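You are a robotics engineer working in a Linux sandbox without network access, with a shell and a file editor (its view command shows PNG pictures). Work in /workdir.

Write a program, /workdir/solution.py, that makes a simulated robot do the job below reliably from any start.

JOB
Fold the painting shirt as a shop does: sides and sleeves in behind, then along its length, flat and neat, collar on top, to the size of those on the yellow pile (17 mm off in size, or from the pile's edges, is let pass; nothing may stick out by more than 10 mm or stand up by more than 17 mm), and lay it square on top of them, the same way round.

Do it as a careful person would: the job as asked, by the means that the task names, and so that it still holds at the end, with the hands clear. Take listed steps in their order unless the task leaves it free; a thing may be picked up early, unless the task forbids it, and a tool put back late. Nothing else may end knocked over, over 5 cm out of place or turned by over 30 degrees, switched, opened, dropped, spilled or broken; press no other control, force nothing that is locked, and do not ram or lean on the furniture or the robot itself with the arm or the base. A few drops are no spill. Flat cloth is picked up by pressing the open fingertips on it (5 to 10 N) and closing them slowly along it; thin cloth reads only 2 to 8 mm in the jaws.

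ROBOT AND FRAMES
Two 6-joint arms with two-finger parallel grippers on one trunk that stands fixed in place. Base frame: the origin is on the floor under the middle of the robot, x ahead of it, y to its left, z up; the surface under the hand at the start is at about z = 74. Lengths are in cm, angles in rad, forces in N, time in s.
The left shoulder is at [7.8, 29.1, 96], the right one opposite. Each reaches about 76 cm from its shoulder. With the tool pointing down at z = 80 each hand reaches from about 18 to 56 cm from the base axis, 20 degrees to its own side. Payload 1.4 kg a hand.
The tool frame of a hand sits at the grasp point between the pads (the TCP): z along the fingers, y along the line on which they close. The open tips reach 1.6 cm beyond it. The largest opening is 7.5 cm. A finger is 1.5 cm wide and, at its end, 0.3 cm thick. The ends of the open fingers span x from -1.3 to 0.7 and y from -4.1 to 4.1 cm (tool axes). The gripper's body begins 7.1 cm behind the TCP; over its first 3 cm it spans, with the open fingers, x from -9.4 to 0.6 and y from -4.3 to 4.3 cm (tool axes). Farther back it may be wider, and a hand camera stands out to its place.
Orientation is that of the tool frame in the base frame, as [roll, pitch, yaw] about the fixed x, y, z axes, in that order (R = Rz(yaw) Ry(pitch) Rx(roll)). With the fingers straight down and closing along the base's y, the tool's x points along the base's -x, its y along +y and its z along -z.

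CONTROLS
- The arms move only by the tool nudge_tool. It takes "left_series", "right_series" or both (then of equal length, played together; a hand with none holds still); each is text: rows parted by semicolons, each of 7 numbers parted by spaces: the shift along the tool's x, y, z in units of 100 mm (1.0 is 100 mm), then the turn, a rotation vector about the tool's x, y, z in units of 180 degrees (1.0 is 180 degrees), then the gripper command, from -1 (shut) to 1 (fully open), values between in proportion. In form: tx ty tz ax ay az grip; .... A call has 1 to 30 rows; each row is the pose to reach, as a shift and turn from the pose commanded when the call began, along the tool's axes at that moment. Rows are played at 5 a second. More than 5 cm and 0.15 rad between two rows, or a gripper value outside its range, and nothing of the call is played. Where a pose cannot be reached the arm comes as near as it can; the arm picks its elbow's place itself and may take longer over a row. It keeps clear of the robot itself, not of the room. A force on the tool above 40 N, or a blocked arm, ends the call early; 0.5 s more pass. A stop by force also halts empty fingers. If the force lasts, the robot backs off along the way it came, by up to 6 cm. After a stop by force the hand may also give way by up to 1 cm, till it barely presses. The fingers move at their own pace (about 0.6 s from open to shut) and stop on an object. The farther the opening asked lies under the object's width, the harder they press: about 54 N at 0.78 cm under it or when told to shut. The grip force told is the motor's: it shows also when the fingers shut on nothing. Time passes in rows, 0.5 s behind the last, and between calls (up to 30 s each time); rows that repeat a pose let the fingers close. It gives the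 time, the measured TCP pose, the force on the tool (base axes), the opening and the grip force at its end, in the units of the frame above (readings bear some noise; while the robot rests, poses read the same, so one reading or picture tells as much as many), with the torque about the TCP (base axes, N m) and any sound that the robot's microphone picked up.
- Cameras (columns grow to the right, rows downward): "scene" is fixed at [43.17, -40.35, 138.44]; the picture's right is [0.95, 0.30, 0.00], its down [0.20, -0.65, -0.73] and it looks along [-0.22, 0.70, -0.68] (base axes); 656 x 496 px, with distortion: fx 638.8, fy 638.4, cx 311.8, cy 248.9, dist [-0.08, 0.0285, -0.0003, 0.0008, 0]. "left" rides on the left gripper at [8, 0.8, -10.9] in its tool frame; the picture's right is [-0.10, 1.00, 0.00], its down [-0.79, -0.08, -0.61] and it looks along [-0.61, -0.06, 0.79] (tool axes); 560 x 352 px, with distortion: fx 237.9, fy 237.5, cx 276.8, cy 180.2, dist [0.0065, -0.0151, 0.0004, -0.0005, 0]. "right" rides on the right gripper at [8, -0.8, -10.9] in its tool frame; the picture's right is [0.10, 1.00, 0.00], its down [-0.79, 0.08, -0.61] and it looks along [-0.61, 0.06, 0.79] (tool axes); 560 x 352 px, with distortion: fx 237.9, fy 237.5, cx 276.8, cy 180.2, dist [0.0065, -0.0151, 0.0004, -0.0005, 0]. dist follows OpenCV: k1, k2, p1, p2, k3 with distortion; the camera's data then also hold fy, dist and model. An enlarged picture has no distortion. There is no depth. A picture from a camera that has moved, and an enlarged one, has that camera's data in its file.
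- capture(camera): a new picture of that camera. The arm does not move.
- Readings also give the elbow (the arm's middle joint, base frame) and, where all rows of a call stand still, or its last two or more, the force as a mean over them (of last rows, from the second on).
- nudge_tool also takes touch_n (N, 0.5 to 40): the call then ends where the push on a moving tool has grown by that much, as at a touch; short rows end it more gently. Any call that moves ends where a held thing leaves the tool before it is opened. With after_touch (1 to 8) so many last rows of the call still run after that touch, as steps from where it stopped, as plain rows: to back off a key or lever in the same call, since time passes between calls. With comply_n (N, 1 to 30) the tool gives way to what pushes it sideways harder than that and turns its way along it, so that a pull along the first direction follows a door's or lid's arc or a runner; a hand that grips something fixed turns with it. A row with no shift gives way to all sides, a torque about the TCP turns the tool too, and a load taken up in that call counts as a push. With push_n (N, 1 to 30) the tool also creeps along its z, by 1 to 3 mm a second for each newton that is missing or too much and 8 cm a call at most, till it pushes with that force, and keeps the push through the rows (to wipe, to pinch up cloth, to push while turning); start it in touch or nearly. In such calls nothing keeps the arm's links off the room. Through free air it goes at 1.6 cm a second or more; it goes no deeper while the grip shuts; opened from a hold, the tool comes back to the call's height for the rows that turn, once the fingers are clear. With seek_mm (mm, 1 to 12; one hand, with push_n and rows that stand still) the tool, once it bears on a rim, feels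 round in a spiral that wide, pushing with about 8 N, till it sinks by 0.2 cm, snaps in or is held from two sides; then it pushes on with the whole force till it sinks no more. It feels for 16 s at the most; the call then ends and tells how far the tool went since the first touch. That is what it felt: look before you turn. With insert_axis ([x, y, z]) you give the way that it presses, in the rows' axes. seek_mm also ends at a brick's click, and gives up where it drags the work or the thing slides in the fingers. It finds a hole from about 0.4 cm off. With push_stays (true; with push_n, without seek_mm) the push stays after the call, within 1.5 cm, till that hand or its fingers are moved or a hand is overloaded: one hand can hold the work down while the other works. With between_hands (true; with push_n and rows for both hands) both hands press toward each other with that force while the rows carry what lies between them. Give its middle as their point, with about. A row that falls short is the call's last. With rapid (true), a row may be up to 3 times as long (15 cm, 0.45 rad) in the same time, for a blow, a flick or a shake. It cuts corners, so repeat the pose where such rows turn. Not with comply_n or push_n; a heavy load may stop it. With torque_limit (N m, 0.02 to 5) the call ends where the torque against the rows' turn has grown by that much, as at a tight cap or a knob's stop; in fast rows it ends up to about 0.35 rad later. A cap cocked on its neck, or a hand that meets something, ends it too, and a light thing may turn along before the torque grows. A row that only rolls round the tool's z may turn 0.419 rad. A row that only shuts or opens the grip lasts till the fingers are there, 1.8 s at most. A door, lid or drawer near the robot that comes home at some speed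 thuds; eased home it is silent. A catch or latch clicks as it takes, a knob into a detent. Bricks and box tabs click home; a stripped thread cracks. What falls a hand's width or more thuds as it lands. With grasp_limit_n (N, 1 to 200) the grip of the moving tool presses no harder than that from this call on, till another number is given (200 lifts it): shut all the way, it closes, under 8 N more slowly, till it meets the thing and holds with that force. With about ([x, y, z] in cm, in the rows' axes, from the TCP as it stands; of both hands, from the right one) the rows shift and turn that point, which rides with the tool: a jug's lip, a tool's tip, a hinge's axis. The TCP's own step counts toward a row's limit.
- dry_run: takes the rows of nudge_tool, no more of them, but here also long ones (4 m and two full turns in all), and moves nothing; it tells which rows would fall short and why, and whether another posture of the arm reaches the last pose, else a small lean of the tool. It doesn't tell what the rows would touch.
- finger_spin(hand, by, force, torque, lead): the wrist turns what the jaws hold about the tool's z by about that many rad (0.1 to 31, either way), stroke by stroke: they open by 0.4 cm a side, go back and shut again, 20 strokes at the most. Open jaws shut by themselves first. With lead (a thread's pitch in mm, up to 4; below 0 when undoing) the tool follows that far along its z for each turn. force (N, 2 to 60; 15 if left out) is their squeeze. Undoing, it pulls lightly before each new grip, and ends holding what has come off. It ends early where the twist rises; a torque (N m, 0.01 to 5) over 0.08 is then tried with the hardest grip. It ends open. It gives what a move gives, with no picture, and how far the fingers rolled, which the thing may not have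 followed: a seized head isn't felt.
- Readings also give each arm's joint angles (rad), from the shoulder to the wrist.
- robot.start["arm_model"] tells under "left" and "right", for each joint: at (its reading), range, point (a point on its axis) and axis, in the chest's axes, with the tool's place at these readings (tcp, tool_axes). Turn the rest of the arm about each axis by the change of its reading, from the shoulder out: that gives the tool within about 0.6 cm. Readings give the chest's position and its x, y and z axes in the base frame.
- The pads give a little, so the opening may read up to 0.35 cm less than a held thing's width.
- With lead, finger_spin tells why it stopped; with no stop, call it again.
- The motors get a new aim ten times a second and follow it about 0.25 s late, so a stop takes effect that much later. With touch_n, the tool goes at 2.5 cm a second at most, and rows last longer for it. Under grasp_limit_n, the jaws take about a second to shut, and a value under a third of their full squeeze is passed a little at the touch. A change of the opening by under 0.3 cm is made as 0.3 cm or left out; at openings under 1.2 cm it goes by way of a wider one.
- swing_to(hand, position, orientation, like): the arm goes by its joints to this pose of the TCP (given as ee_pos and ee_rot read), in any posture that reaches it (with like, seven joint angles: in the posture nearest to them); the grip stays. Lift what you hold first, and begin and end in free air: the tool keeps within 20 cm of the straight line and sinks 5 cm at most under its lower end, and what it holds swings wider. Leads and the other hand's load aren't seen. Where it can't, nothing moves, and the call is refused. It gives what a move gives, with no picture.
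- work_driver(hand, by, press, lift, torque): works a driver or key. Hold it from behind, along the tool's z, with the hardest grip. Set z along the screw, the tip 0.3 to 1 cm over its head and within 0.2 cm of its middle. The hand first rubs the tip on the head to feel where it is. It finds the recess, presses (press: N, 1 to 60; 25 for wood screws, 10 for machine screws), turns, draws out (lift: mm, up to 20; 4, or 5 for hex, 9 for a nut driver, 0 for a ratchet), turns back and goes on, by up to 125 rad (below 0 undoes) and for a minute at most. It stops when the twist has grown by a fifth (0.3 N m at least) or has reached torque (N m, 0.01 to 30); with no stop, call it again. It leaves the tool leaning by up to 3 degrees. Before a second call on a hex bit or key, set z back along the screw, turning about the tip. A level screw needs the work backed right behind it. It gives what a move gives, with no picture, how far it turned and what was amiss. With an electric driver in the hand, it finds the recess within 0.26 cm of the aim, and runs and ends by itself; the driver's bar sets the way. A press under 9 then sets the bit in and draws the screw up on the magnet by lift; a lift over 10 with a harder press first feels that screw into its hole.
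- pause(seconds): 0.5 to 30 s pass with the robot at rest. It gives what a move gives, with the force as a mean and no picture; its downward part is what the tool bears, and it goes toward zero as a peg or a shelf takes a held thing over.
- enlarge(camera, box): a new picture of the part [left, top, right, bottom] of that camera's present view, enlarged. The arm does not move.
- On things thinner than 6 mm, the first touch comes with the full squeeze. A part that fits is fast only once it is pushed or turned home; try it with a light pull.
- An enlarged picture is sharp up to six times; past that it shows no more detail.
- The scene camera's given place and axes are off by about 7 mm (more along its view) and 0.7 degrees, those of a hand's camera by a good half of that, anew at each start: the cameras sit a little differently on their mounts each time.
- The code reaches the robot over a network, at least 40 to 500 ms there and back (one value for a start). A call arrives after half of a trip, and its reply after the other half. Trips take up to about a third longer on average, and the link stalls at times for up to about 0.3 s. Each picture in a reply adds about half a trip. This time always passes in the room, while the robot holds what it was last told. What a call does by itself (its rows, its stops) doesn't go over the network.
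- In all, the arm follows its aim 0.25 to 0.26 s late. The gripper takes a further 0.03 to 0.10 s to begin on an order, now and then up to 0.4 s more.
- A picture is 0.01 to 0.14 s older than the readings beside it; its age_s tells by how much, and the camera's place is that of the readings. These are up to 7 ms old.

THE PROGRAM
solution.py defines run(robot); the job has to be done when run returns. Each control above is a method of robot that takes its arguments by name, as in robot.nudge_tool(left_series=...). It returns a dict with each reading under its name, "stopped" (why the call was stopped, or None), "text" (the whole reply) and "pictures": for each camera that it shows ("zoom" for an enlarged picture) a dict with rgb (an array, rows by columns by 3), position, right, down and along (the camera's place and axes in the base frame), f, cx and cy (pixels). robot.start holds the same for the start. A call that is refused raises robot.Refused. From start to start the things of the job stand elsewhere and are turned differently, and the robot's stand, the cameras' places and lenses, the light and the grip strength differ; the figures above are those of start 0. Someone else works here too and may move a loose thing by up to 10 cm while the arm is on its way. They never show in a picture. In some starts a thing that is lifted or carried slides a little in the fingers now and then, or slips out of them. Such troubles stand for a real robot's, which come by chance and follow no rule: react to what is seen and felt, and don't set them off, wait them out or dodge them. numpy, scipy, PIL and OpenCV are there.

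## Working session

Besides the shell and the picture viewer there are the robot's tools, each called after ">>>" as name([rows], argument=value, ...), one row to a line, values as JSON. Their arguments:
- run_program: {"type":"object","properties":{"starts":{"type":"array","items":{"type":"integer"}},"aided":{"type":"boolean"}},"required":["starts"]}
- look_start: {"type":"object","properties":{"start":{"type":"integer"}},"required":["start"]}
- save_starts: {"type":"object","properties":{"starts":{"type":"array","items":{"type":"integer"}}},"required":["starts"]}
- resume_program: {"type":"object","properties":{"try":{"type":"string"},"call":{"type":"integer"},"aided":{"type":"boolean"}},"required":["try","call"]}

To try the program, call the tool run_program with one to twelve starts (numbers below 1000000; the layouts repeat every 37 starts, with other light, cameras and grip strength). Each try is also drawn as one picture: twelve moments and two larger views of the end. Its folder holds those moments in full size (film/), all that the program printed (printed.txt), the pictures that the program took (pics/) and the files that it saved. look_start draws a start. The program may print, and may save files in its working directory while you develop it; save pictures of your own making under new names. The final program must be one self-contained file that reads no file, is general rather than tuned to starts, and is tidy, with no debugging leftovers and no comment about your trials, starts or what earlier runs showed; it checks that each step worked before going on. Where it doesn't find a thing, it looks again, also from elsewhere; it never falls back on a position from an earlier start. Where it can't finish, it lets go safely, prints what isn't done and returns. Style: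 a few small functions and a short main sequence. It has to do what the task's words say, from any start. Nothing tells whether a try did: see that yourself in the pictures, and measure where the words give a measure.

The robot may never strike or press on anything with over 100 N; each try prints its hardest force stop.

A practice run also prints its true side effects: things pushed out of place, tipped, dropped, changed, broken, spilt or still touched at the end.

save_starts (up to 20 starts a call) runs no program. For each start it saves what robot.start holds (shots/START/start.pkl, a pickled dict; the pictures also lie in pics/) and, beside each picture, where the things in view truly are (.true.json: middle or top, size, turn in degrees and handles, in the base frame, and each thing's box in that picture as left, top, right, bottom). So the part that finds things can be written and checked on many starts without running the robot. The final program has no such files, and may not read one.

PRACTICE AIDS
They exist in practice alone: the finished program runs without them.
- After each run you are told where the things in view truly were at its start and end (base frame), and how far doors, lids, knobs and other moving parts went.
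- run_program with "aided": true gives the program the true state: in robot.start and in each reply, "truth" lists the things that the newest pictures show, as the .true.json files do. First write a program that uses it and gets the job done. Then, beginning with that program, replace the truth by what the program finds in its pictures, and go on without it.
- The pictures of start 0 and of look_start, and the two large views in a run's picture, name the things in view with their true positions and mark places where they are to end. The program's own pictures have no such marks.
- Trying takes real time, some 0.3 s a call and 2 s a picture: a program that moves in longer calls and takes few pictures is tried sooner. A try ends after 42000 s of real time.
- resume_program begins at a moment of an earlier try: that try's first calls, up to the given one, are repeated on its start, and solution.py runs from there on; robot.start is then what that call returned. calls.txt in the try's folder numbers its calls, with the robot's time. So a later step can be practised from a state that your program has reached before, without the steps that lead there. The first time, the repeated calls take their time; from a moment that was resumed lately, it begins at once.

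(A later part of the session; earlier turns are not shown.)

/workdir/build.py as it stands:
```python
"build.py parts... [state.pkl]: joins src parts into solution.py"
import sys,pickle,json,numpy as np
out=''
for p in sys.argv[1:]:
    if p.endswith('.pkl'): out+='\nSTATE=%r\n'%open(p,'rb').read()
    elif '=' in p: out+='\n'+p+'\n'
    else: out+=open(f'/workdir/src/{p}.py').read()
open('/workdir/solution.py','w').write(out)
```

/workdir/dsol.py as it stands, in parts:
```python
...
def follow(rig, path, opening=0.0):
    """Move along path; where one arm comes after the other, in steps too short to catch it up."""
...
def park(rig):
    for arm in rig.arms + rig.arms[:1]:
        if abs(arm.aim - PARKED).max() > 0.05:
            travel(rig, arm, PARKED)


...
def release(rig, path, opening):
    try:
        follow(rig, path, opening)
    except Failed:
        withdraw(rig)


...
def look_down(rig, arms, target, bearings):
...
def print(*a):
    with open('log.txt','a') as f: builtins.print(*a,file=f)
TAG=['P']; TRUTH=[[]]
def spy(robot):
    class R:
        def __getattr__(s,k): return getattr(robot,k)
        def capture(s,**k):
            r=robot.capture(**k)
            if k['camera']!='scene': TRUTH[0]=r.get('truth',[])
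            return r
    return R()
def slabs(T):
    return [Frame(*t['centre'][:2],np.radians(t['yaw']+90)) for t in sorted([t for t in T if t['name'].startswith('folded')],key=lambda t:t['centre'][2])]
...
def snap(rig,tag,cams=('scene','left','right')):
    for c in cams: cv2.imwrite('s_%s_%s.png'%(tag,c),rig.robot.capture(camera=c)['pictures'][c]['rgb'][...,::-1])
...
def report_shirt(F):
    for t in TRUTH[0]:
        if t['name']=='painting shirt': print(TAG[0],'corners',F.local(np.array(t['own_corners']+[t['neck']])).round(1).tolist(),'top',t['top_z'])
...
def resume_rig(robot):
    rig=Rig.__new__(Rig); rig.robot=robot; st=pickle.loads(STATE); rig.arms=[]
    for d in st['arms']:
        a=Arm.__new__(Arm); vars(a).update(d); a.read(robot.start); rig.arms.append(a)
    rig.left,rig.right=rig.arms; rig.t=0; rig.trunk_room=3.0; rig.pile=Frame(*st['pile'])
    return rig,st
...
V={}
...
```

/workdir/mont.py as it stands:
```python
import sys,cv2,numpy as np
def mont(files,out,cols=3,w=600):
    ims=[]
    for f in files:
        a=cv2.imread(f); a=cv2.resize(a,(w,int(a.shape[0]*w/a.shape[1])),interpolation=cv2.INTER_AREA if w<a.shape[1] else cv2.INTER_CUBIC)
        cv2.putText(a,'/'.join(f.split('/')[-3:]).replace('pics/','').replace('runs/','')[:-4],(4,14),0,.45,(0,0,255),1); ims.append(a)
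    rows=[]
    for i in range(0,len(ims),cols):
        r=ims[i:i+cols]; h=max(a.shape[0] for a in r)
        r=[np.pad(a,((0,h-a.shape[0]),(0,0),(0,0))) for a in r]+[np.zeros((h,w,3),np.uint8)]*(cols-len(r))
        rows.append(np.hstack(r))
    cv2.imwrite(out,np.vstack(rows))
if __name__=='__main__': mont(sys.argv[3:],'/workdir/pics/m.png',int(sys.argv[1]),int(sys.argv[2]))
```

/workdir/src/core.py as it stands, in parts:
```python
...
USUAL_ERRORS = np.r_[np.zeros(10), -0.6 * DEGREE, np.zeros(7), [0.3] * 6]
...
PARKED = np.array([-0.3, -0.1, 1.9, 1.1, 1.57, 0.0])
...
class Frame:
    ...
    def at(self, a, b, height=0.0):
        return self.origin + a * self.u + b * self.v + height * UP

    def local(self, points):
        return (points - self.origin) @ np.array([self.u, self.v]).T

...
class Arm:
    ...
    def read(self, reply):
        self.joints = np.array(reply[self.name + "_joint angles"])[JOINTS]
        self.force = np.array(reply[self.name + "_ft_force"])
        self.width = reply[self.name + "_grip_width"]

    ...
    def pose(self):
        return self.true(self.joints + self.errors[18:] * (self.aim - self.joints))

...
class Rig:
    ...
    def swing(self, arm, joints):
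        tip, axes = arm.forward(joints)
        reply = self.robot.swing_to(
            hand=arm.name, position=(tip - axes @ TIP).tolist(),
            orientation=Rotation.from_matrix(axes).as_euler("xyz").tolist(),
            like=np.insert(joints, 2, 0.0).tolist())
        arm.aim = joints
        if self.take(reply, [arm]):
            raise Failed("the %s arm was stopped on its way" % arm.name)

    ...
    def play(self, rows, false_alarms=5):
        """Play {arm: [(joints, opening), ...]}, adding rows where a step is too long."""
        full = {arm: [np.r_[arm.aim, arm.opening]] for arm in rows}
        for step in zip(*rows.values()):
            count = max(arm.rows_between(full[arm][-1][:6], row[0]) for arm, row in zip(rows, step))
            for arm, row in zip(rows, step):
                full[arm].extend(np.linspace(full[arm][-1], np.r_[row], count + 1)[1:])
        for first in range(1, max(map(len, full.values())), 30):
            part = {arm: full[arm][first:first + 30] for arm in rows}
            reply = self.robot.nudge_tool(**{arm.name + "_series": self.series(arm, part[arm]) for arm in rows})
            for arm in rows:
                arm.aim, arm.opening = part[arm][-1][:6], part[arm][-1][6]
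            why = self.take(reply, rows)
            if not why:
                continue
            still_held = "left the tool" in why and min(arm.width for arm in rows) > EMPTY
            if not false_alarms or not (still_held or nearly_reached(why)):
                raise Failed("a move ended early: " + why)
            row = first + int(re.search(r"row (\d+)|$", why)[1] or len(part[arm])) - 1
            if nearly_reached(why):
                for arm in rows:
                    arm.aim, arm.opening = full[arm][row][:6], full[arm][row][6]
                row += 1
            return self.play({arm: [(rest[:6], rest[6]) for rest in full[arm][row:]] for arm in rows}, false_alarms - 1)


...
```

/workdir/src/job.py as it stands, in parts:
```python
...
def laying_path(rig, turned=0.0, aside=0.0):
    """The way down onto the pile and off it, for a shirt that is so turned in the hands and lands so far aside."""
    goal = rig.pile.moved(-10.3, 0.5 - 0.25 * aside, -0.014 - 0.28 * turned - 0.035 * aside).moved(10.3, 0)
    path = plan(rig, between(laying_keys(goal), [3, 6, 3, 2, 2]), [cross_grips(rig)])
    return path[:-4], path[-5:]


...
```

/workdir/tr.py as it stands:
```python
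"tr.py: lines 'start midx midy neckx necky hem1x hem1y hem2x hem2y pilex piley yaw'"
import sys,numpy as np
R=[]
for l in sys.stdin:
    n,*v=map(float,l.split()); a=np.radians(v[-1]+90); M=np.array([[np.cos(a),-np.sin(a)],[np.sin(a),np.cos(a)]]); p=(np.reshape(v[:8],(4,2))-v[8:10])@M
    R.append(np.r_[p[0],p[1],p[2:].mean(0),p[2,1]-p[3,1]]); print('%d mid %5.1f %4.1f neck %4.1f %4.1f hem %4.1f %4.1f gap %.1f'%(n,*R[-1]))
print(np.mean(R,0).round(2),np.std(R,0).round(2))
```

>>> run_program(starts=[1182,1183,1184,1185,1186,1187,1188,1189,1190,1191,1192,1193])

```text
start 1182: the program ran to its end; ended at 323 s after 169 calls; force stops 0; side effects: none; picture: runs/072_start1182/film.png
truly, at the start (base frame, cm): painting shirt middle [52.8, 6.2, 74.2], its own corners (two of the hem, then the upper outer ends) [[26.0, 15.8, 74.2], [35.1, -16.2, 74.2], [70.7, -14.9, 74.3], [56.9, 33.6, 74.3]], the middle of its top edge [72.3, 11.8, 74.2], 100% lying open; folded painting shirt middle [39.8, -34.8, 77.1], turned -102.0 degrees; folded painting shirt middle [40.8, -34.9, 75.0], turned -105.0 degrees
truly, at the end (base frame, cm): painting shirt middle [39.9, -34.1, 79.3], its own corners (two of the hem, then the upper outer ends) [[50.8, -33.8, 78.7], [48.7, -38.3, 78.6], [43.4, -30.2, 79.5], [41.7, -40.8, 79.1]], the middle of its top edge [50.6, -36.6, 78.4], 26% lying open; folded painting shirt middle [40.8, -34.4, 77.1], turned -101.0 degrees; folded painting shirt middle [41.7, -35.0, 75.0], turned -102.0 degrees
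The pile with the shirt on it measures 22.3 by 18.2 cm.

start 1183: the program ran to its end; ended at 276 s after 170 calls; force stops 0; side effects: none; picture: runs/072_start1183/film.png
truly, at the start (base frame, cm): painting shirt middle [50.1, 7.1, 74.2], its own corners (two of the hem, then the upper outer ends) [[28.7, 26.0, 74.2], [25.4, -7.2, 74.2], [59.0, -19.1, 74.3], [63.9, 31.1, 74.3]], the middle of its top edge [70.3, 5.2, 74.2], 100% lying open; folded painting shirt middle [44.0, -39.5, 77.1], turned -64.0 degrees; folded painting shirt middle [44.7, -39.0, 75.0], turned -67.0 degrees
truly, at the end (base frame, cm): painting shirt middle [42.6, -40.0, 79.4], its own corners (two of the hem, then the upper outer ends) [[51.1, -34.3, 78.6], [53.4, -38.1, 78.6], [42.9, -34.8, 79.5], [48.5, -44.8, 79.4]], the middle of its top edge [53.1, -36.2, 78.3], 25% lying open; folded painting shirt middle [43.5, -39.5, 77.1], turned -68.0 degrees; folded painting shirt middle [44.6, -39.2, 75.0], turned -68.0 degrees
The pile with the shirt on it measures 22.4 by 18.5 cm.

start 1184: the program ran to its end; ended at 284 s after 172 calls; force stops 0; side effects: none; picture: runs/072_start1184/film.png
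truly, at the start (base frame, cm): painting shirt middle [44.9, 9.9, 74.2], its own corners (two of the hem, then the upper outer ends) [[18.2, 20.0, 74.2], [26.8, -12.2, 74.2], [62.5, -11.6, 74.3], [49.5, 37.2, 74.3]], the middle of its top edge [64.5, 15.1, 74.2], 100% lying open; folded painting shirt middle [33.3, -36.1, 77.1], turned -114.0 degrees; folded painting shirt middle [34.2, -35.6, 75.0], turned -116.0 degrees
truly, at the end (base frame, cm): painting shirt middle [33.4, -35.0, 79.3], its own corners (two of the hem, then the upper outer ends) [[44.4, -30.8, 78.8], [41.2, -42.8, 78.7], [38.2, -32.2, 79.3], [34.7, -41.7, 79.2]], the middle of its top edge [43.3, -41.7, 78.3], 29% lying open; folded painting shirt middle [34.0, -35.9, 77.1], turned -114.0 degrees; folded painting shirt middle [34.9, -35.8, 75.0], turned -114.0 degrees
The pile with the shirt on it measures 22.6 by 20.3 cm.

start 1185: the program ran to its end; ended at 321 s after 173 calls; force stops 0; side effects: none; picture: runs/072_start1185/film.png
truly, at the start (base frame, cm): painting shirt middle [42.0, -0.6, 74.2], its own corners (two of the hem, then the upper outer ends) [[19.7, 17.1, 74.2], [18.1, -16.1, 74.2], [52.2, -26.4, 74.3], [54.7, 24.0, 74.3]], the middle of its top edge [62.3, -1.6, 74.2], 100% lying open; folded painting shirt middle [41.2, -46.1, 77.1], turned -103.0 degrees; folded painting shirt middle [42.2, -46.2, 75.0], turned -105.0 degrees
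truly, at the end (base frame, cm): painting shirt middle [40.8, -45.5, 79.2], its own corners (two of the hem, then the upper outer ends) [[51.9, -44.2, 78.6], [50.7, -50.6, 78.9], [43.4, -42.3, 79.4], [43.3, -52.3, 79.2]], the middle of its top edge [51.0, -49.4, 78.7], 27% lying open; folded painting shirt middle [41.8, -45.8, 77.1], turned -103.0 degrees; folded painting shirt middle [42.8, -46.1, 75.0], turned -105.0 degrees
The pile with the shirt on it measures 22.4 by 19.1 cm.

start 1186: the program ran to its end; ended at 316 s after 177 calls; force stops 0; side effects: none; picture: runs/072_start1186/film.png
truly, at the start (base frame, cm): painting shirt middle [46.4, -3.0, 74.2], its own corners (two of the hem, then the upper outer ends) [[21.4, 10.7, 74.2], [25.5, -22.4, 74.2], [60.9, -26.7, 74.3], [54.7, 23.4, 74.3]], the middle of its top edge [66.5, -0.6, 74.2], 100% lying open; folded painting shirt middle [32.7, -49.2, 77.1], turned -85.0 degrees; folded painting shirt middle [33.9, -48.5, 75.0], turned -87.0 degrees
truly, at the end (base frame, cm): painting shirt middle [31.9, -49.0, 79.3], its own corners (two of the hem, then the upper outer ends) [[41.8, -44.3, 78.9], [41.7, -52.1, 78.5], [34.6, -45.3, 79.4], [35.6, -54.8, 79.9]], the middle of its top edge [42.7, -48.8, 78.3], 26% lying open; folded painting shirt middle [32.7, -48.8, 77.1], turned -88.0 degrees; folded painting shirt middle [33.9, -48.3, 75.0], turned -88.0 degrees
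The pile with the shirt on it measures 22.8 by 18.9 cm.

start 1187: the program ran to its end; ended at 281 s after 175 calls; force stops 0; side effects: none; picture: runs/072_start1187/film.png
truly, at the start (base frame, cm): painting shirt middle [43.5, -10.2, 74.2], its own corners (two of the hem, then the upper outer ends) [[19.5, 5.2, 74.2], [21.3, -28.1, 74.2], [56.4, -34.7, 74.3], [53.6, 15.7, 74.3]], the middle of its top edge [63.8, -9.0, 74.2], 100% lying open; folded painting shirt middle [36.2, -46.3, 77.1], turned -106.0 degrees; folded painting shirt middle [37.2, -46.2, 75.0], turned -108.0 degrees
truly, at the end (base frame, cm): painting shirt middle [36.7, -45.5, 79.4], its own corners (two of the hem, then the upper outer ends) [[47.2, -43.4, 78.6], [43.8, -46.7, 78.6], [41.5, -41.9, 80.5], [38.7, -50.5, 79.1]], the middle of its top edge [47.3, -48.6, 78.3], 27% lying open; folded painting shirt middle [37.2, -45.9, 77.1], turned -107.0 degrees; folded painting shirt middle [38.1, -46.0, 75.0], turned -108.0 degrees
The pile with the shirt on it measures 22.9 by 18.8 cm.

start 1188: the program ran to its end; ended at 234 s after 136 calls; force stops 0; side effects: none; picture: runs/072_start1188/film.png
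truly, at the start (base frame, cm): painting shirt middle [51.6, 15.1, 74.2], its own corners (two of the hem, then the upper outer ends) [[28.1, 31.3, 74.2], [28.8, -2.0, 74.2], [63.6, -9.9, 74.3], [62.6, 40.6, 74.3]], the middle of its top edge [71.9, 15.5, 74.2], 100% lying open; folded painting shirt middle [38.6, -28.6, 77.1], turned -60.0 degrees; folded painting shirt middle [39.2, -28.1, 75.0], turned -62.0 degrees
truly, at the end (base frame, cm): painting shirt middle [38.1, -28.1, 79.3], its own corners (two of the hem, then the upper outer ends) [[45.5, -21.9, 79.3], [49.0, -26.4, 78.7], [37.4, -20.5, 79.5], [42.3, -29.8, 79.5]], the middle of its top edge [47.8, -23.7, 78.5], 26% lying open; folded painting shirt middle [38.6, -28.6, 77.1], turned -60.0 degrees; folded painting shirt middle [39.2, -28.1, 75.0], turned -62.0 degrees
The pile with the shirt on it measures 22.6 by 18.3 cm.

start 1189: the program ran to its end; ended at 294 s after 174 calls; force stops 0; side effects: none; picture: runs/072_start1189/film.png
truly, at the start (base frame, cm): painting shirt middle [52.3, -6.6, 74.2], its own corners (two of the hem, then the upper outer ends) [[27.1, 6.8, 74.2], [31.6, -26.2, 74.2], [67.1, -30.1, 74.3], [60.3, 19.9, 74.3]], the middle of its top edge [72.4, -3.9, 74.2], 100% lying open; folded painting shirt middle [40.0, -48.8, 77.1], turned -114.0 degrees; folded painting shirt middle [40.9, -48.4, 75.0], turned -117.0 degrees
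truly, at the end (base frame, cm): painting shirt middle [40.5, -48.6, 79.3], its own corners (two of the hem, then the upper outer ends) [[51.4, -49.1, 78.6], [48.9, -55.2, 78.6], [44.8, -45.2, 79.7], [41.2, -54.6, 79.0]], the middle of its top edge [50.1, -54.2, 78.4], 27% lying open; folded painting shirt middle [41.5, -49.2, 77.1], turned -115.0 degrees; folded painting shirt middle [42.3, -48.9, 75.0], turned -116.0 degrees
The pile with the shirt on it measures 21.9 by 18.8 cm.

start 1190: the program ran to its end; ended at 304 s after 170 calls; force stops 0; side effects: none; picture: runs/072_start1190/film.png
truly, at the start (base frame, cm): painting shirt middle [46.9, 5.5, 74.2], its own corners (two of the hem, then the upper outer ends) [[24.2, 22.7, 74.2], [23.3, -10.5, 74.2], [57.7, -20.0, 74.3], [59.0, 30.4, 74.3]], the middle of its top edge [67.2, 5.0, 74.2], 100% lying open; folded painting shirt middle [44.1, -38.4, 77.1], turned -95.0 degrees; folded painting shirt middle [45.1, -38.5, 75.0], turned -97.0 degrees
truly, at the end (base frame, cm): painting shirt middle [43.5, -38.0, 79.4], its own corners (two of the hem, then the upper outer ends) [[53.4, -38.3, 78.8], [52.7, -42.2, 78.6], [46.5, -35.1, 79.5], [45.5, -44.2, 79.1]], the middle of its top edge [54.3, -40.4, 78.5], 26% lying open; folded painting shirt middle [44.6, -38.1, 77.1], turned -98.0 degrees; folded painting shirt middle [45.6, -38.6, 75.0], turned -99.0 degrees
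The pile with the shirt on it measures 22.5 by 18.6 cm.

start 1191: the program ran to its end; ended at 283 s after 139 calls; force stops 0; side effects: none; picture: runs/072_start1191/film.png
truly, at the start (base frame, cm): painting shirt middle [44.4, 13.0, 74.2], its own corners (two of the hem, then the upper outer ends) [[22.4, 31.1, 74.2], [20.2, -2.1, 74.2], [54.2, -13.0, 74.3], [57.5, 37.4, 74.3]], the middle of its top edge [64.7, 11.6, 74.2], 100% lying open; folded painting shirt middle [32.8, -21.8, 77.1], turned -91.0 degrees; folded painting shirt middle [33.8, -21.7, 75.0], turned -94.0 degrees
truly, at the end (base frame, cm): painting shirt middle [31.6, -21.5, 79.3], its own corners (two of the hem, then the upper outer ends) [[41.7, -17.5, 78.6], [42.2, -25.0, 78.7], [34.2, -16.1, 79.1], [34.7, -27.5, 79.5]], the middle of its top edge [42.6, -22.4, 78.3], 26% lying open; folded painting shirt middle [32.8, -21.8, 77.1], turned -91.0 degrees; folded painting shirt middle [33.8, -21.7, 75.0], turned -94.0 degrees
The pile with the shirt on it measures 22.4 by 18.5 cm.

start 1192: the program ran to its end; ended at 288 s after 174 calls; force stops 0; side effects: none; picture: runs/072_start1192/film.png
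truly, at the start (base frame, cm): painting shirt middle [47.2, 1.3, 74.2], its own corners (two of the hem, then the upper outer ends) [[19.1, 6.1, 74.2], [33.6, -23.8, 74.2], [68.5, -16.4, 74.3], [46.5, 29.0, 74.3]], the middle of its top edge [65.4, 10.1, 74.2], 100% lying open; folded painting shirt middle [34.0, -45.3, 77.1], turned -120.0 degrees; folded painting shirt middle [34.8, -45.0, 75.0], turned -123.0 degrees
truly, at the end (base frame, cm): painting shirt middle [34.5, -45.1, 79.4], its own corners (two of the hem, then the upper outer ends) [[44.2, -48.5, 78.8], [41.7, -52.5, 78.6], [38.7, -43.2, 79.5], [35.0, -50.8, 79.4]], the middle of its top edge [43.4, -51.2, 78.3], 25% lying open; folded painting shirt middle [35.0, -45.5, 77.1], turned -121.0 degrees; folded painting shirt middle [35.8, -45.4, 75.0], turned -122.0 degrees
The pile with the shirt on it measures 22.5 by 17.4 cm.

start 1193: the program ran to its end; ended at 300 s after 174 calls; force stops 0; side effects: none; picture: runs/072_start1193/film.png
truly, at the start (base frame, cm): painting shirt middle [44.8, 6.5, 74.2], its own corners (two of the hem, then the upper outer ends) [[23.1, 25.0, 74.2], [20.4, -8.2, 74.2], [54.2, -19.5, 74.3], [58.3, 30.8, 74.3]], the middle of its top edge [65.0, 4.9, 74.2], 100% lying open; folded painting shirt middle [33.3, -33.7, 77.1], turned -81.0 degrees; folded painting shirt middle [34.4, -32.6, 75.0], turned -84.0 degrees
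truly, at the end (base frame, cm): painting shirt middle [31.7, -32.6, 79.3], its own corners (two of the hem, then the upper outer ends) [[40.8, -30.3, 78.6], [40.8, -35.6, 78.6], [35.0, -29.8, 79.5], [35.7, -38.7, 79.6]], the middle of its top edge [43.4, -33.9, 78.3], 25% lying open; folded painting shirt middle [33.1, -33.3, 77.1], turned -85.0 degrees; folded painting shirt middle [34.3, -32.5, 75.0], turned -85.0 degrees
The pile with the shirt on it measures 23.6 by 20.2 cm.
```

```bash
cd /workdir && export OMP_NUM_THREADS=1; cp solution.py old/final_072.py; mkdir -p old/v17; cp src/*.py old/v17/; python un.py 072 both; python tr.py <<'E'
1182 39.9 -34.1 50.6 -36.6 50.8 -33.8 48.7 -38.3 40.8 -34.4 -101
1183 42.6 -40.0 53.1 -36.2 51.1 -34.3 53.4 -38.1 43.5 -39.5 -68
1184 33.4 -35.0 43.3 -41.7 44.4 -30.8 41.2 -42.8 34.0 -35.9 -114
1185 40.8 -45.5 51.0 -49.4 51.9 -44.2 50.7 -50.6 41.8 -45.8 -103
1186 31.9 -49.0 42.7 -48.8 41.8 -44.3 41.7 -52.1 32.7 -48.8 -88
1187 36.7 -45.5 47.3 -48.6 47.2 -43.4 43.8 -46.7 37.2 -45.9 -107
1188 38.1 -28.1 47.8 -23.7 45.5 -21.9 49.0 -26.4 38.6 -28.6 -60
1189 40.5 -48.6 50.1 -54.2 51.4 -49.1 48.9 -55.2 41.5 -49.2 -115
1190 43.5 -38.0 54.3 -40.4 53.4 -38.3 52.7 -42.2 44.6 -38.1 -98
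1191 31.6 -21.5 42.6 -22.4 41.7 -17.5 42.2 -25.0 32.8 -21.8 -91
1192 34.5 -45.1 43.4 -51.2 44.2 -48.5 41.7 -52.5 35.0 -45.5 -121
1193 31.7 -32.6 43.4 -33.9 40.8 -30.3 40.8 -35.6 33.1 -33.3 -85
E
```

```text
1182 mid  -0.9  0.1 neck 10.0 -0.3 hem  9.1  0.1 gap 4.8
1183 mid  -1.0 -0.1 neck 10.1 -0.5 hem  9.3 -0.2 gap 4.4
1184 mid  -0.9  0.6 neck 10.9 -1.5 hem  8.4  2.8 gap 12.3
1185 mid  -1.0  0.1 neck  9.8 -1.4 hem  9.6  0.6 gap 6.5
1186 mid  -0.8 -0.2 neck 10.0 -0.3 hem  9.1  0.3 gap 7.8
1187 mid  -0.6  0.2 neck 10.4  0.4 hem  7.7  3.2 gap 4.1
1188 mid  -0.2  0.7 neck 10.4 -0.4 hem  9.7 -0.5 gap 5.6
1189 mid  -1.2  0.1 neck  9.9 -0.9 hem  9.1  1.0 gap 6.6
1190 mid  -1.1 -0.1 neck  9.9 -0.9 hem  8.7 -1.0 gap 4.0
1191 mid  -1.2  0.3 neck  9.8 -0.4 hem  9.1  0.7 gap 7.5
1192 mid  -0.6  0.1 neck 10.1 -0.6 hem  9.4 -0.2 gap 4.7
1193 mid  -1.3  0.8 neck 10.2 -1.5 hem  7.7 -0.3 gap 5.3
[-0.91  0.22 10.14 -0.7   8.91  0.54  6.13] [0.3  0.3  0.3  0.55 0.64 1.22 2.22]
```

View /workdir/pics/U.png

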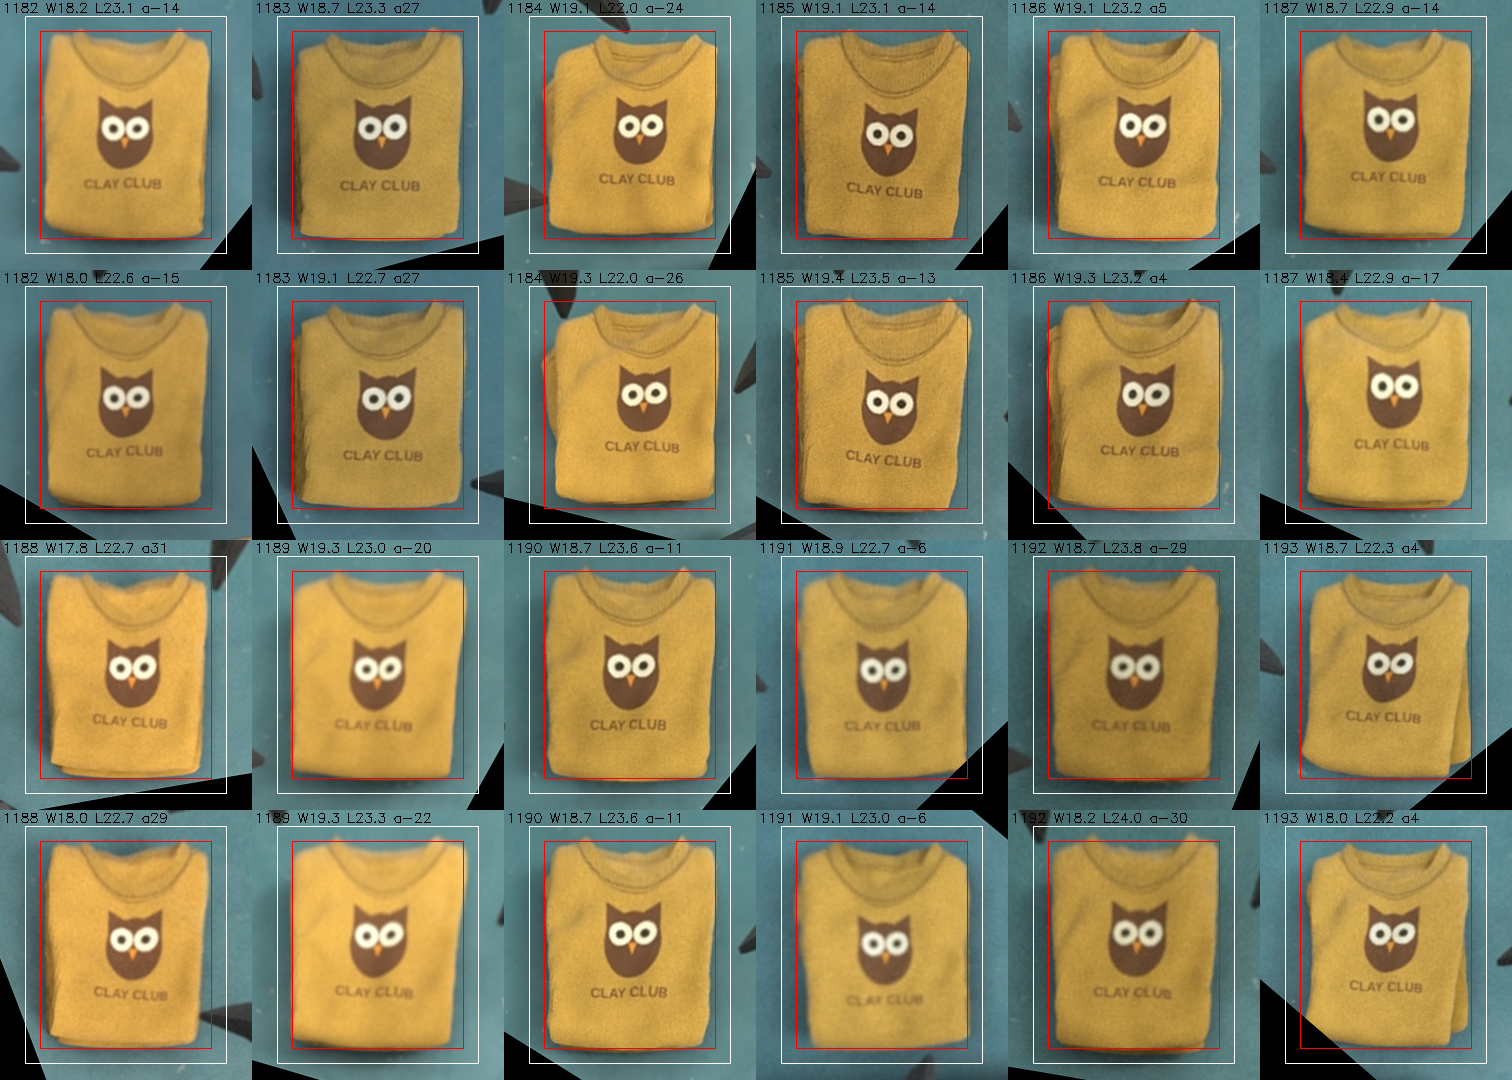

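```bash
cd /workdir && for s in 1193 1184; do d=runs/072_start$s; ls $d/pics/*.png | tail -26 | xargs -n1 basename | tr '\n' ' '; echo; ls $d/film | tr '\n' ' '; echo; done; tail -62 runs/072_start1193/calls.txt | tr '\n' ';' | sed 's/nudge_tool/n/g;s/swing_to/sw/g;s/capture/C/g;s/ s / /g'
```

```text
067_scene.png 080_left.png 084_right.png 086_scene.png 093_scene.png 106_left.png 110_right.png 112_scene.png 114_right.png 116_right.png 118_scene.png 122_scene.png 131_right.png 133_right.png 135_scene.png 142_scene.png 152_right.png 156_right.png 158_right.png 184_right.png 186_right.png 188_scene.png 191_scene.png 199_right.png 201_right.png 203_scene.png 
00_0s.png 01_22s.png 02_41s.png 03_60s.png 04_85s.png 05_105s.png 06_125s.png 07_146s.png 08_170s.png 09_218s.png 10_276s.png 11_300s.png 
065_scene.png 077_left.png 081_right.png 083_scene.png 090_scene.png 104_left.png 107_right.png 109_scene.png 111_right.png 113_right.png 115_scene.png 118_scene.png 127_right.png 129_right.png 131_scene.png 138_scene.png 148_right.png 152_right.png 154_right.png 180_right.png 182_right.png 184_scene.png 187_scene.png 195_right.png 197_right.png 199_scene.png 
00_0s.png 01_24s.png 02_37s.png 03_62s.png 04_81s.png 05_104s.png 06_126s.png 07_147s.png 08_176s.png 09_225s.png 10_266s.png 11_284s.png 
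113 156.9 C;114 158.1 sw;115 158.3 C;116 165.5 n;117 167.0 sw;118 168.6 sw;119 170.0 n;120 170.2 dry_run;121 170.4 C;122 171.6 n;123 174.9 n;124 176.8 n;125 178.2 n;126 180.9 n;127 182.1 n;128 186.6 n;129 188.3 n;130 188.5 C;131 195.5 n;132 198.2 n;133 198.3 C;134 202.3 n;135 202.5 C;136 206.6 n;137 209.9 n;138 212.2 n;139 214.1 sw;140 215.3 sw;141 216.8 n;142 218.0 sw;143 224.8 n;144 231.5 n;145 238.3 n;146 245.0 n;147 251.7 n;148 258.4 n;149 265.1 n;150 271.8 n;151 276.1 n;152 277.3 sw;153 278.4 n;154 279.7 sw;155 279.9 C;156 281.2 sw;157 281.4 C;158 282.7 sw;159 282.9 C;160 284.7 sw;161 286.2 n;162 286.4 C;163 288.1 n;164 289.4 n;165 290.6 n;166 292.0 n;167 293.5 n;168 295.0 sw;169 296.2 sw;170 296.4 C;171 297.8 sw;172 298.0 C;173 299.2 sw;174 299.4 C;
```

```bash
cd /workdir && a=runs/072_start1193; b=runs/072_start1184; python mont.py 4 450 $a/pics/{110,152,156,158}_right.png $a/film/09* $a/film/10* $a/pics/{184,186}_right.png $b/pics/{107,148,152,154}_right.png $b/film/09* $b/film/10* $b/pics/{180,182}_right.png
```

```text
(no output)
```

View /workdir/pics/m.png

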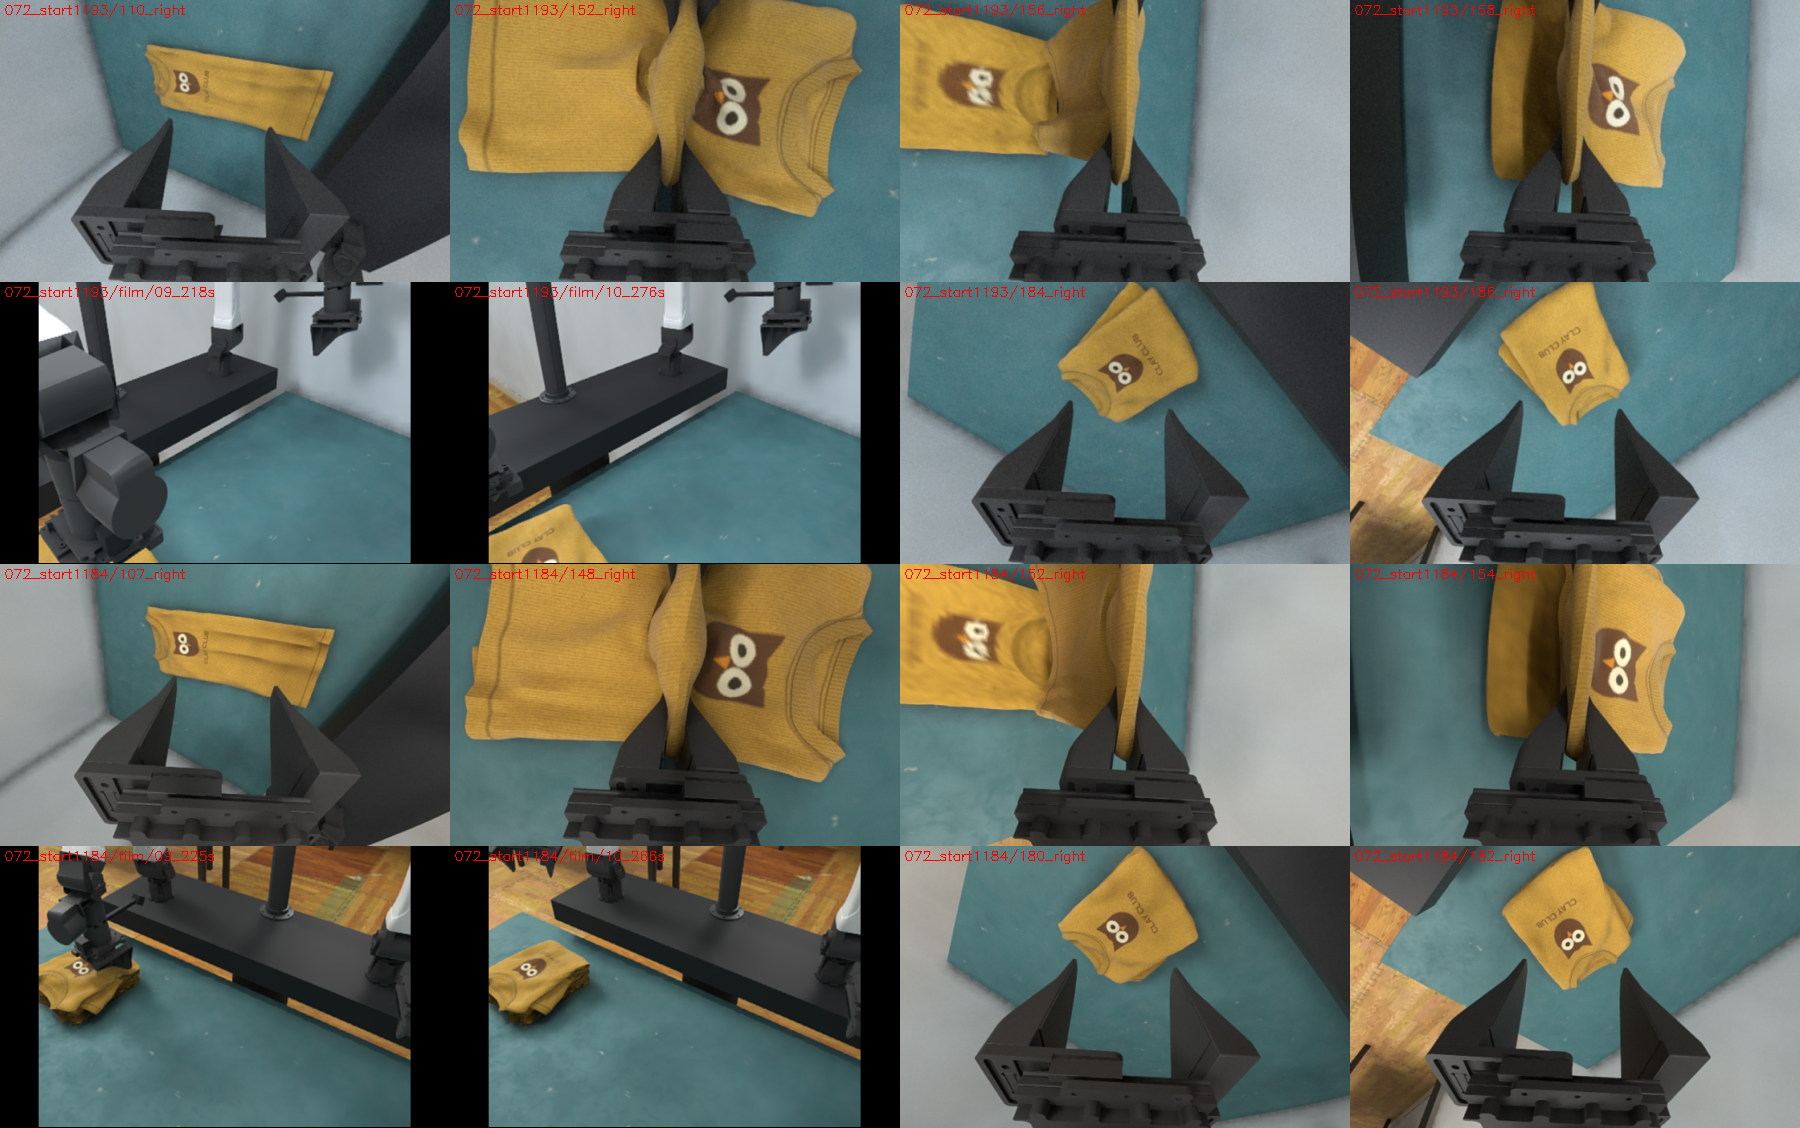

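```bash
cd /workdir && cat > src/r5.py <<'E'

def run(robot):
    robot=spy(robot); rig,st=resume_rig(robot)
    for a in rig.arms: a.aim=PARKED; a.opening=3; a.errors=USUAL_ERRORS
    snap(rig,'p00',('scene','right')); P=slabs(TRUTH[0])[-1]; report_shirt(P)
    TAG[0]='C'; look_down(rig,[rig.right],P.at(0,0,5),(.7,-.7)); report_shirt(P)
    print([P.local(np.array(t['corners'])).round(1).tolist() for t in TRUTH[0] if t['name']=='painting shirt'])
E
python build.py core plan see job main dbg r5 runs/066_start5154/state_N.pkl 'V={}'; python -c "import solution"; for d in runs/072_*; do echo -n "$d "; tail -62 $d/calls.txt | awk '{print $4}' | sed 's/nudge_tool/n/g;s/swing_to/s/g;s/capture/C/g;s/dry_run/D/' | tr -d '\n' | sed 's/.*D//'; echo; done
```

```text
runs/072_start1182 CnnnnnnnCnCnCnssnsnnnnnnnnnsnsCsCsCsnCnnnnnssCsCsC
runs/072_start1183 CnnnnnnCnCnCnssnsnnnnnnnnnsnsCsCsCsnCnnnnnssCsCsC
runs/072_start1184 CnnnnnnnCnnCnCnnnssnsnnnnnnnnnsnsCsCsCsnCnnnnnssCsCsC
runs/072_start1185 CnnnnnnCnCnCnssnsnnnnnnnnnsnsCsCsCsnCnnnnnnnssCsCsC
runs/072_start1186 CnnnnnnCnnCnCnnssnsnnnnnnnnnsnsCsCsCsnCnnnnnnnssCsCsC
runs/072_start1187 CnnnnnnCnCnCnnnssnsnnnnnnnnnsnsCsCsCsnCnnnnnnnssCsCsC
runs/072_start1188 CnnnnnnnCnCnCnnnssnsnnnnnnnnnsnsCsCsC
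runs/072_start1189 CnnnnnnCnCnCnssnsnnnnnnnnnsnsCsCsCsnCnnnnnnnssCsCsC
runs/072_start1190 CnnnnnnCnCnCnssnsnnnnnnnnnsnsCsCsCsnCnnnnnnssCsCsC
runs/072_start1191 CnnnnnnCnCnCnssnsnnnnnnnnnsnsCsCsC
runs/072_start1192 CnnnnnnnCnCnCnssnsnnnnnnnnnsnsCsCsCsnCnnnnnnnssCsCsC
runs/072_start1193 CnnnnnnnnCnnCnCnnnssnsnnnnnnnnnsnsCsCsCsnCnnnnnssCsCsC
```

>>> resume_program(try="072_start1193", call=140, aided=true)

```text
start 1193: the program ran to its end; ended at 222 s after 9 calls; force stops 0; side effects: sh pile was pushed out of place; picture: runs/073_start1193/film.png
truly, at the start (base frame, cm): painting shirt middle [44.8, 6.5, 74.2], its own corners (two of the hem, then the upper outer ends) [[23.1, 25.0, 74.2], [20.4, -8.2, 74.2], [54.2, -19.5, 74.3], [58.3, 30.8, 74.3]], the middle of its top edge [65.0, 4.9, 74.2], 100% lying open; folded painting shirt middle [33.3, -33.7, 77.1], turned -81.0 degrees; folded painting shirt middle [34.4, -32.6, 75.0], turned -84.0 degrees
truly, at the end (base frame, cm): painting shirt middle [31.2, -26.7, 79.6], its own corners (two of the hem, then the upper outer ends) [[40.9, -25.7, 78.6], [39.6, -31.2, 78.6], [35.0, -24.6, 79.4], [34.2, -33.1, 80.1]], the middle of its top edge [42.2, -29.6, 78.3], 25% lying open; folded painting shirt middle [32.9, -27.6, 77.1], turned -94.0 degrees; folded painting shirt middle [33.9, -27.6, 75.0], turned -94.0 degrees
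```

```bash
cd /workdir && d=runs/073_start1193; cat $d/log.txt; python mont.py 3 560 $d/s_p00_right.png $(ls $d/pics/*right.png | tail -2)
```

```text
P corners [[7.8, 2.5], [6.9, -3.1], [1.9, 3.1], [1.7, -5.4], [9.4, -1.3]] top 82.2
C corners [[7.8, 2.5], [6.9, -3.1], [1.9, 3.1], [1.7, -5.4], [9.4, -1.3]] top 82.2
[[[-11.6, -5.7], [8.3, -9.1], [9.6, 7.5], [-8.7, 9.9]]]
```

View /workdir/pics/m.png

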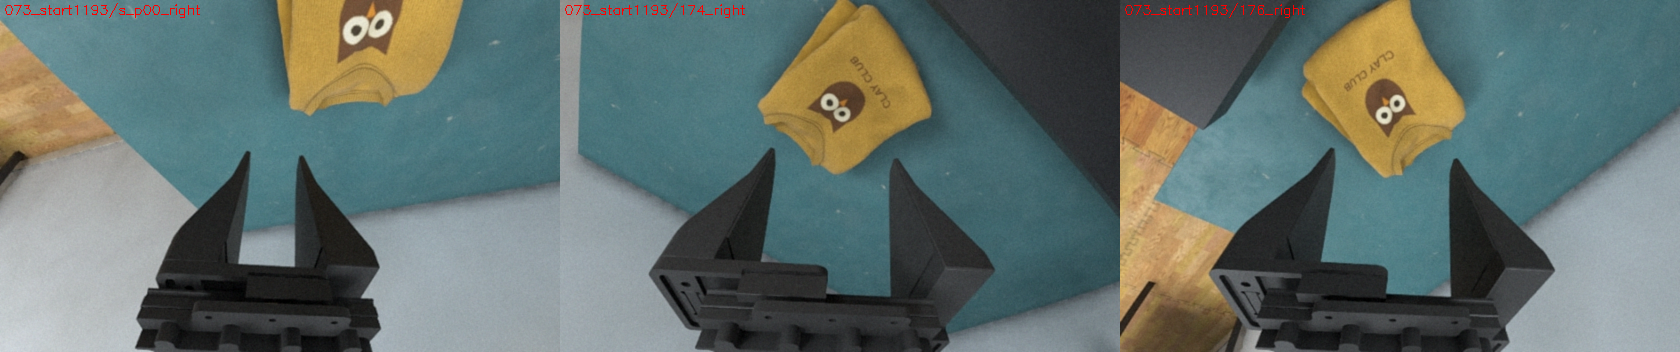

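```bash
cd /workdir && cat > src/r5.py <<'E'

def shot(rig,tag,cams=('left','right')):
    snap(rig,tag,cams)
    for t in TRUTH[0]:
        if t['name']=='painting shirt':
            c=rig.pile.local(np.array(t['corners'])); c=c[np.argsort(np.arctan2(c[:,1],c[:,0]))][[3,0,2,1]]
            print(tag,c.round(1).tolist(),t['top_z'],[(rig.pile.local(a.pose()[0]).round(1).tolist(),a.pose()[0][2].round(1).tolist(),a.width) for a in rig.arms])
def run(robot):
    robot=spy(robot); rig,st=resume_rig(robot)
    for a in rig.arms: a.errors=USUAL_ERRORS
    snap(rig,'p',('right',)); rig.pile=slabs(TRUTH[0])[-1]
    down,away=laying_path(rig)
    for a in rig.arms: a.aim=down[-1][a]; a.opening=0.0; print(a.name,(a.aim-a.joints).round(3),a.joints)
    shot(rig,'0')
    if V.get('slow'):
        for i in range(len(away)):
            follow(rig,away[i:i+1],3); shot(rig,'r%d'%i)
    else: release(rig,away,3); shot(rig,'r')
    park(rig); TAG[0]='C'; look_down(rig,[rig.right],rig.pile.at(0,0,5),(.7,)); shot(rig,'z',())
E
python build.py core plan see job main dbg r5 runs/066_start5154/state_N.pkl 'V=dict(slow=1)'; python -c "import solution"
```

```text
(no output)
```

>>> resume_program(try="072_start1193", call=137, aided=true)

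```text
start 1193: the program ran to its end; ended at 227 s after 25 calls; force stops 0; side effects: sh pile was pushed out of place; picture: runs/074_start1193/film.png
truly, at the start (base frame, cm): painting shirt middle [44.8, 6.5, 74.2], its own corners (two of the hem, then the upper outer ends) [[23.1, 25.0, 74.2], [20.4, -8.2, 74.2], [54.2, -19.5, 74.3], [58.3, 30.8, 74.3]], the middle of its top edge [65.0, 4.9, 74.2], 100% lying open; folded painting shirt middle [33.3, -33.7, 77.1], turned -81.0 degrees; folded painting shirt middle [34.4, -32.6, 75.0], turned -84.0 degrees
truly, at the end (base frame, cm): painting shirt middle [31.3, -26.6, 79.6], its own corners (two of the hem, then the upper outer ends) [[40.9, -25.7, 78.6], [39.6, -31.2, 78.6], [35.0, -24.5, 79.4], [34.1, -33.1, 80.1]], the middle of its top edge [42.3, -29.6, 78.3], 25% lying open; folded painting shirt middle [32.9, -27.6, 77.1], turned -94.0 degrees; folded painting shirt middle [33.9, -27.6, 75.0], turned -94.0 degrees
```

```bash
cd /workdir && d=runs/074_start1193; cat $d/log.txt; python mont.py 4 450 $d/s_{0,r0,r1,r2,r3,r4}_{left,right}.png
```

```text
plan 1 0.0 0.3 14 0.0 gap 7.7
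left [-0.009  0.03  -0.129  0.328  0.117 -0.036] [ 1.208  0.71   1.983 -0.749  1.401 -0.632]
right [-0.035  0.041  0.015 -0.119 -0.041  0.077] [-0.763  0.262  2.604  0.412  0.86   0.595]
0 [[-6.6, 9.7], [-7.7, -6.9], [9.0, 8.1], [8.2, -9.2]] 85.8 [([-6.2, 3.3], 82.7, 0.76), ([-5.9, -3.4], 80.8, 0.64)]
r0 [[-6.9, 9.9], [-7.9, -6.2], [9.6, 7.5], [8.3, -9.2]] 85.6 [([-6.2, 3.6], 82.3, 2.96), ([-5.4, -3.9], 80.6, 3.04)]
r1 [[-7.2, 10.4], [-9.0, -4.7], [9.6, 7.6], [8.2, -9.2]] 85.7 [([-6.7, 5.0], 83.3, 2.96), ([-5.6, -5.1], 82.0, 3.04)]
r2 [[-7.2, 10.0], [-11.1, -5.6], [9.6, 7.6], [8.3, -9.1]] 84.0 [([-7.1, 6.4], 84.7, 2.96), ([-6.1, -6.3], 83.5, 3.04)]
r3 [[-9.0, 9.6], [-11.7, -5.5], [9.6, 7.6], [8.3, -9.1]] 82.3 [([-7.4, 7.2], 87.0, 2.96), ([-6.8, -6.7], 86.0, 3.04)]
r4 [[-9.0, 9.6], [-11.7, -5.5], [9.6, 7.6], [8.3, -9.1]] 82.3 [([-8.1, 8.1], 89.2, 2.96), ([-7.4, -7.1], 88.3, 3.04)]
z [[-9.0, 9.6], [-11.7, -5.5], [9.6, 7.6], [8.3, -9.1]] 82.3 [([-6.3, 65.0], 96.8, 2.96), ([-1.7, -10.4], 96.8, 7.48)]
```

View /workdir/pics/m.png

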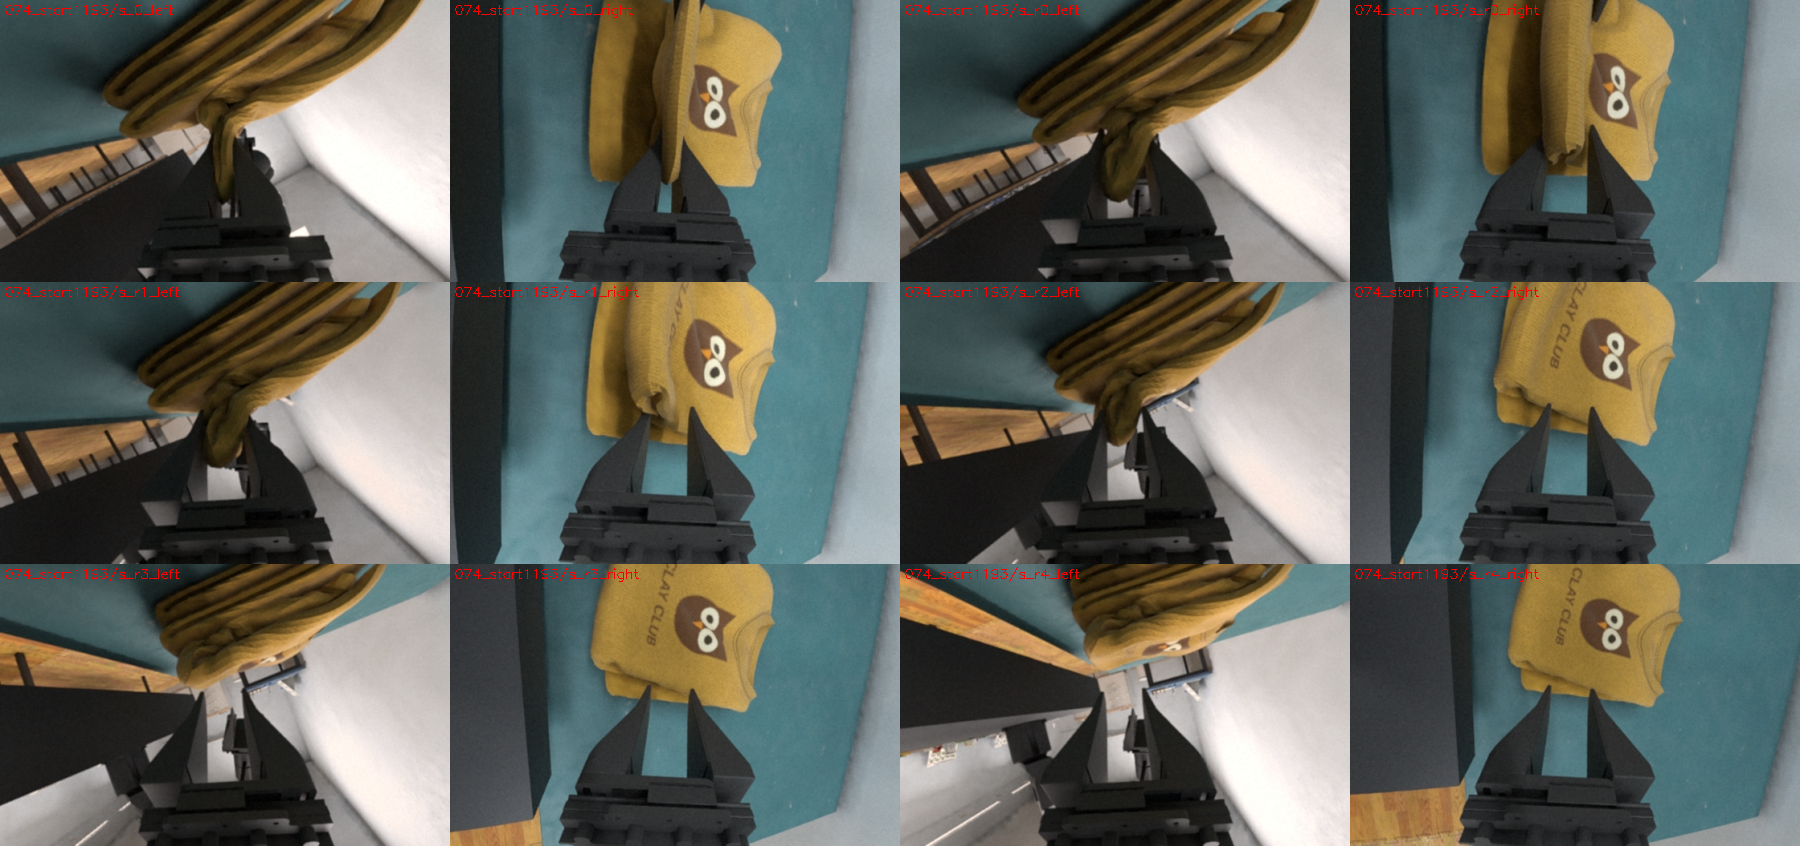

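```bash
cd /workdir && python - <<'E'
s=open('src/r5.py').read()
s=s.replace("    else: release(rig,away,3); shot(rig,'r')","    else: rig.play({a:[(p[a],w) for p,w in zip([away[i] for i in V.get('i',range(5))],V['w'])] for a in rig.arms}); shot(rig,'r')")
open('src/r5.py','w').write(s)
E
python build.py core plan see job main dbg r5 runs/066_start5154/state_N.pkl 'V=dict(w=(3,5,6,6,6))'; python -c "import solution"
```

```text
(no output)
```

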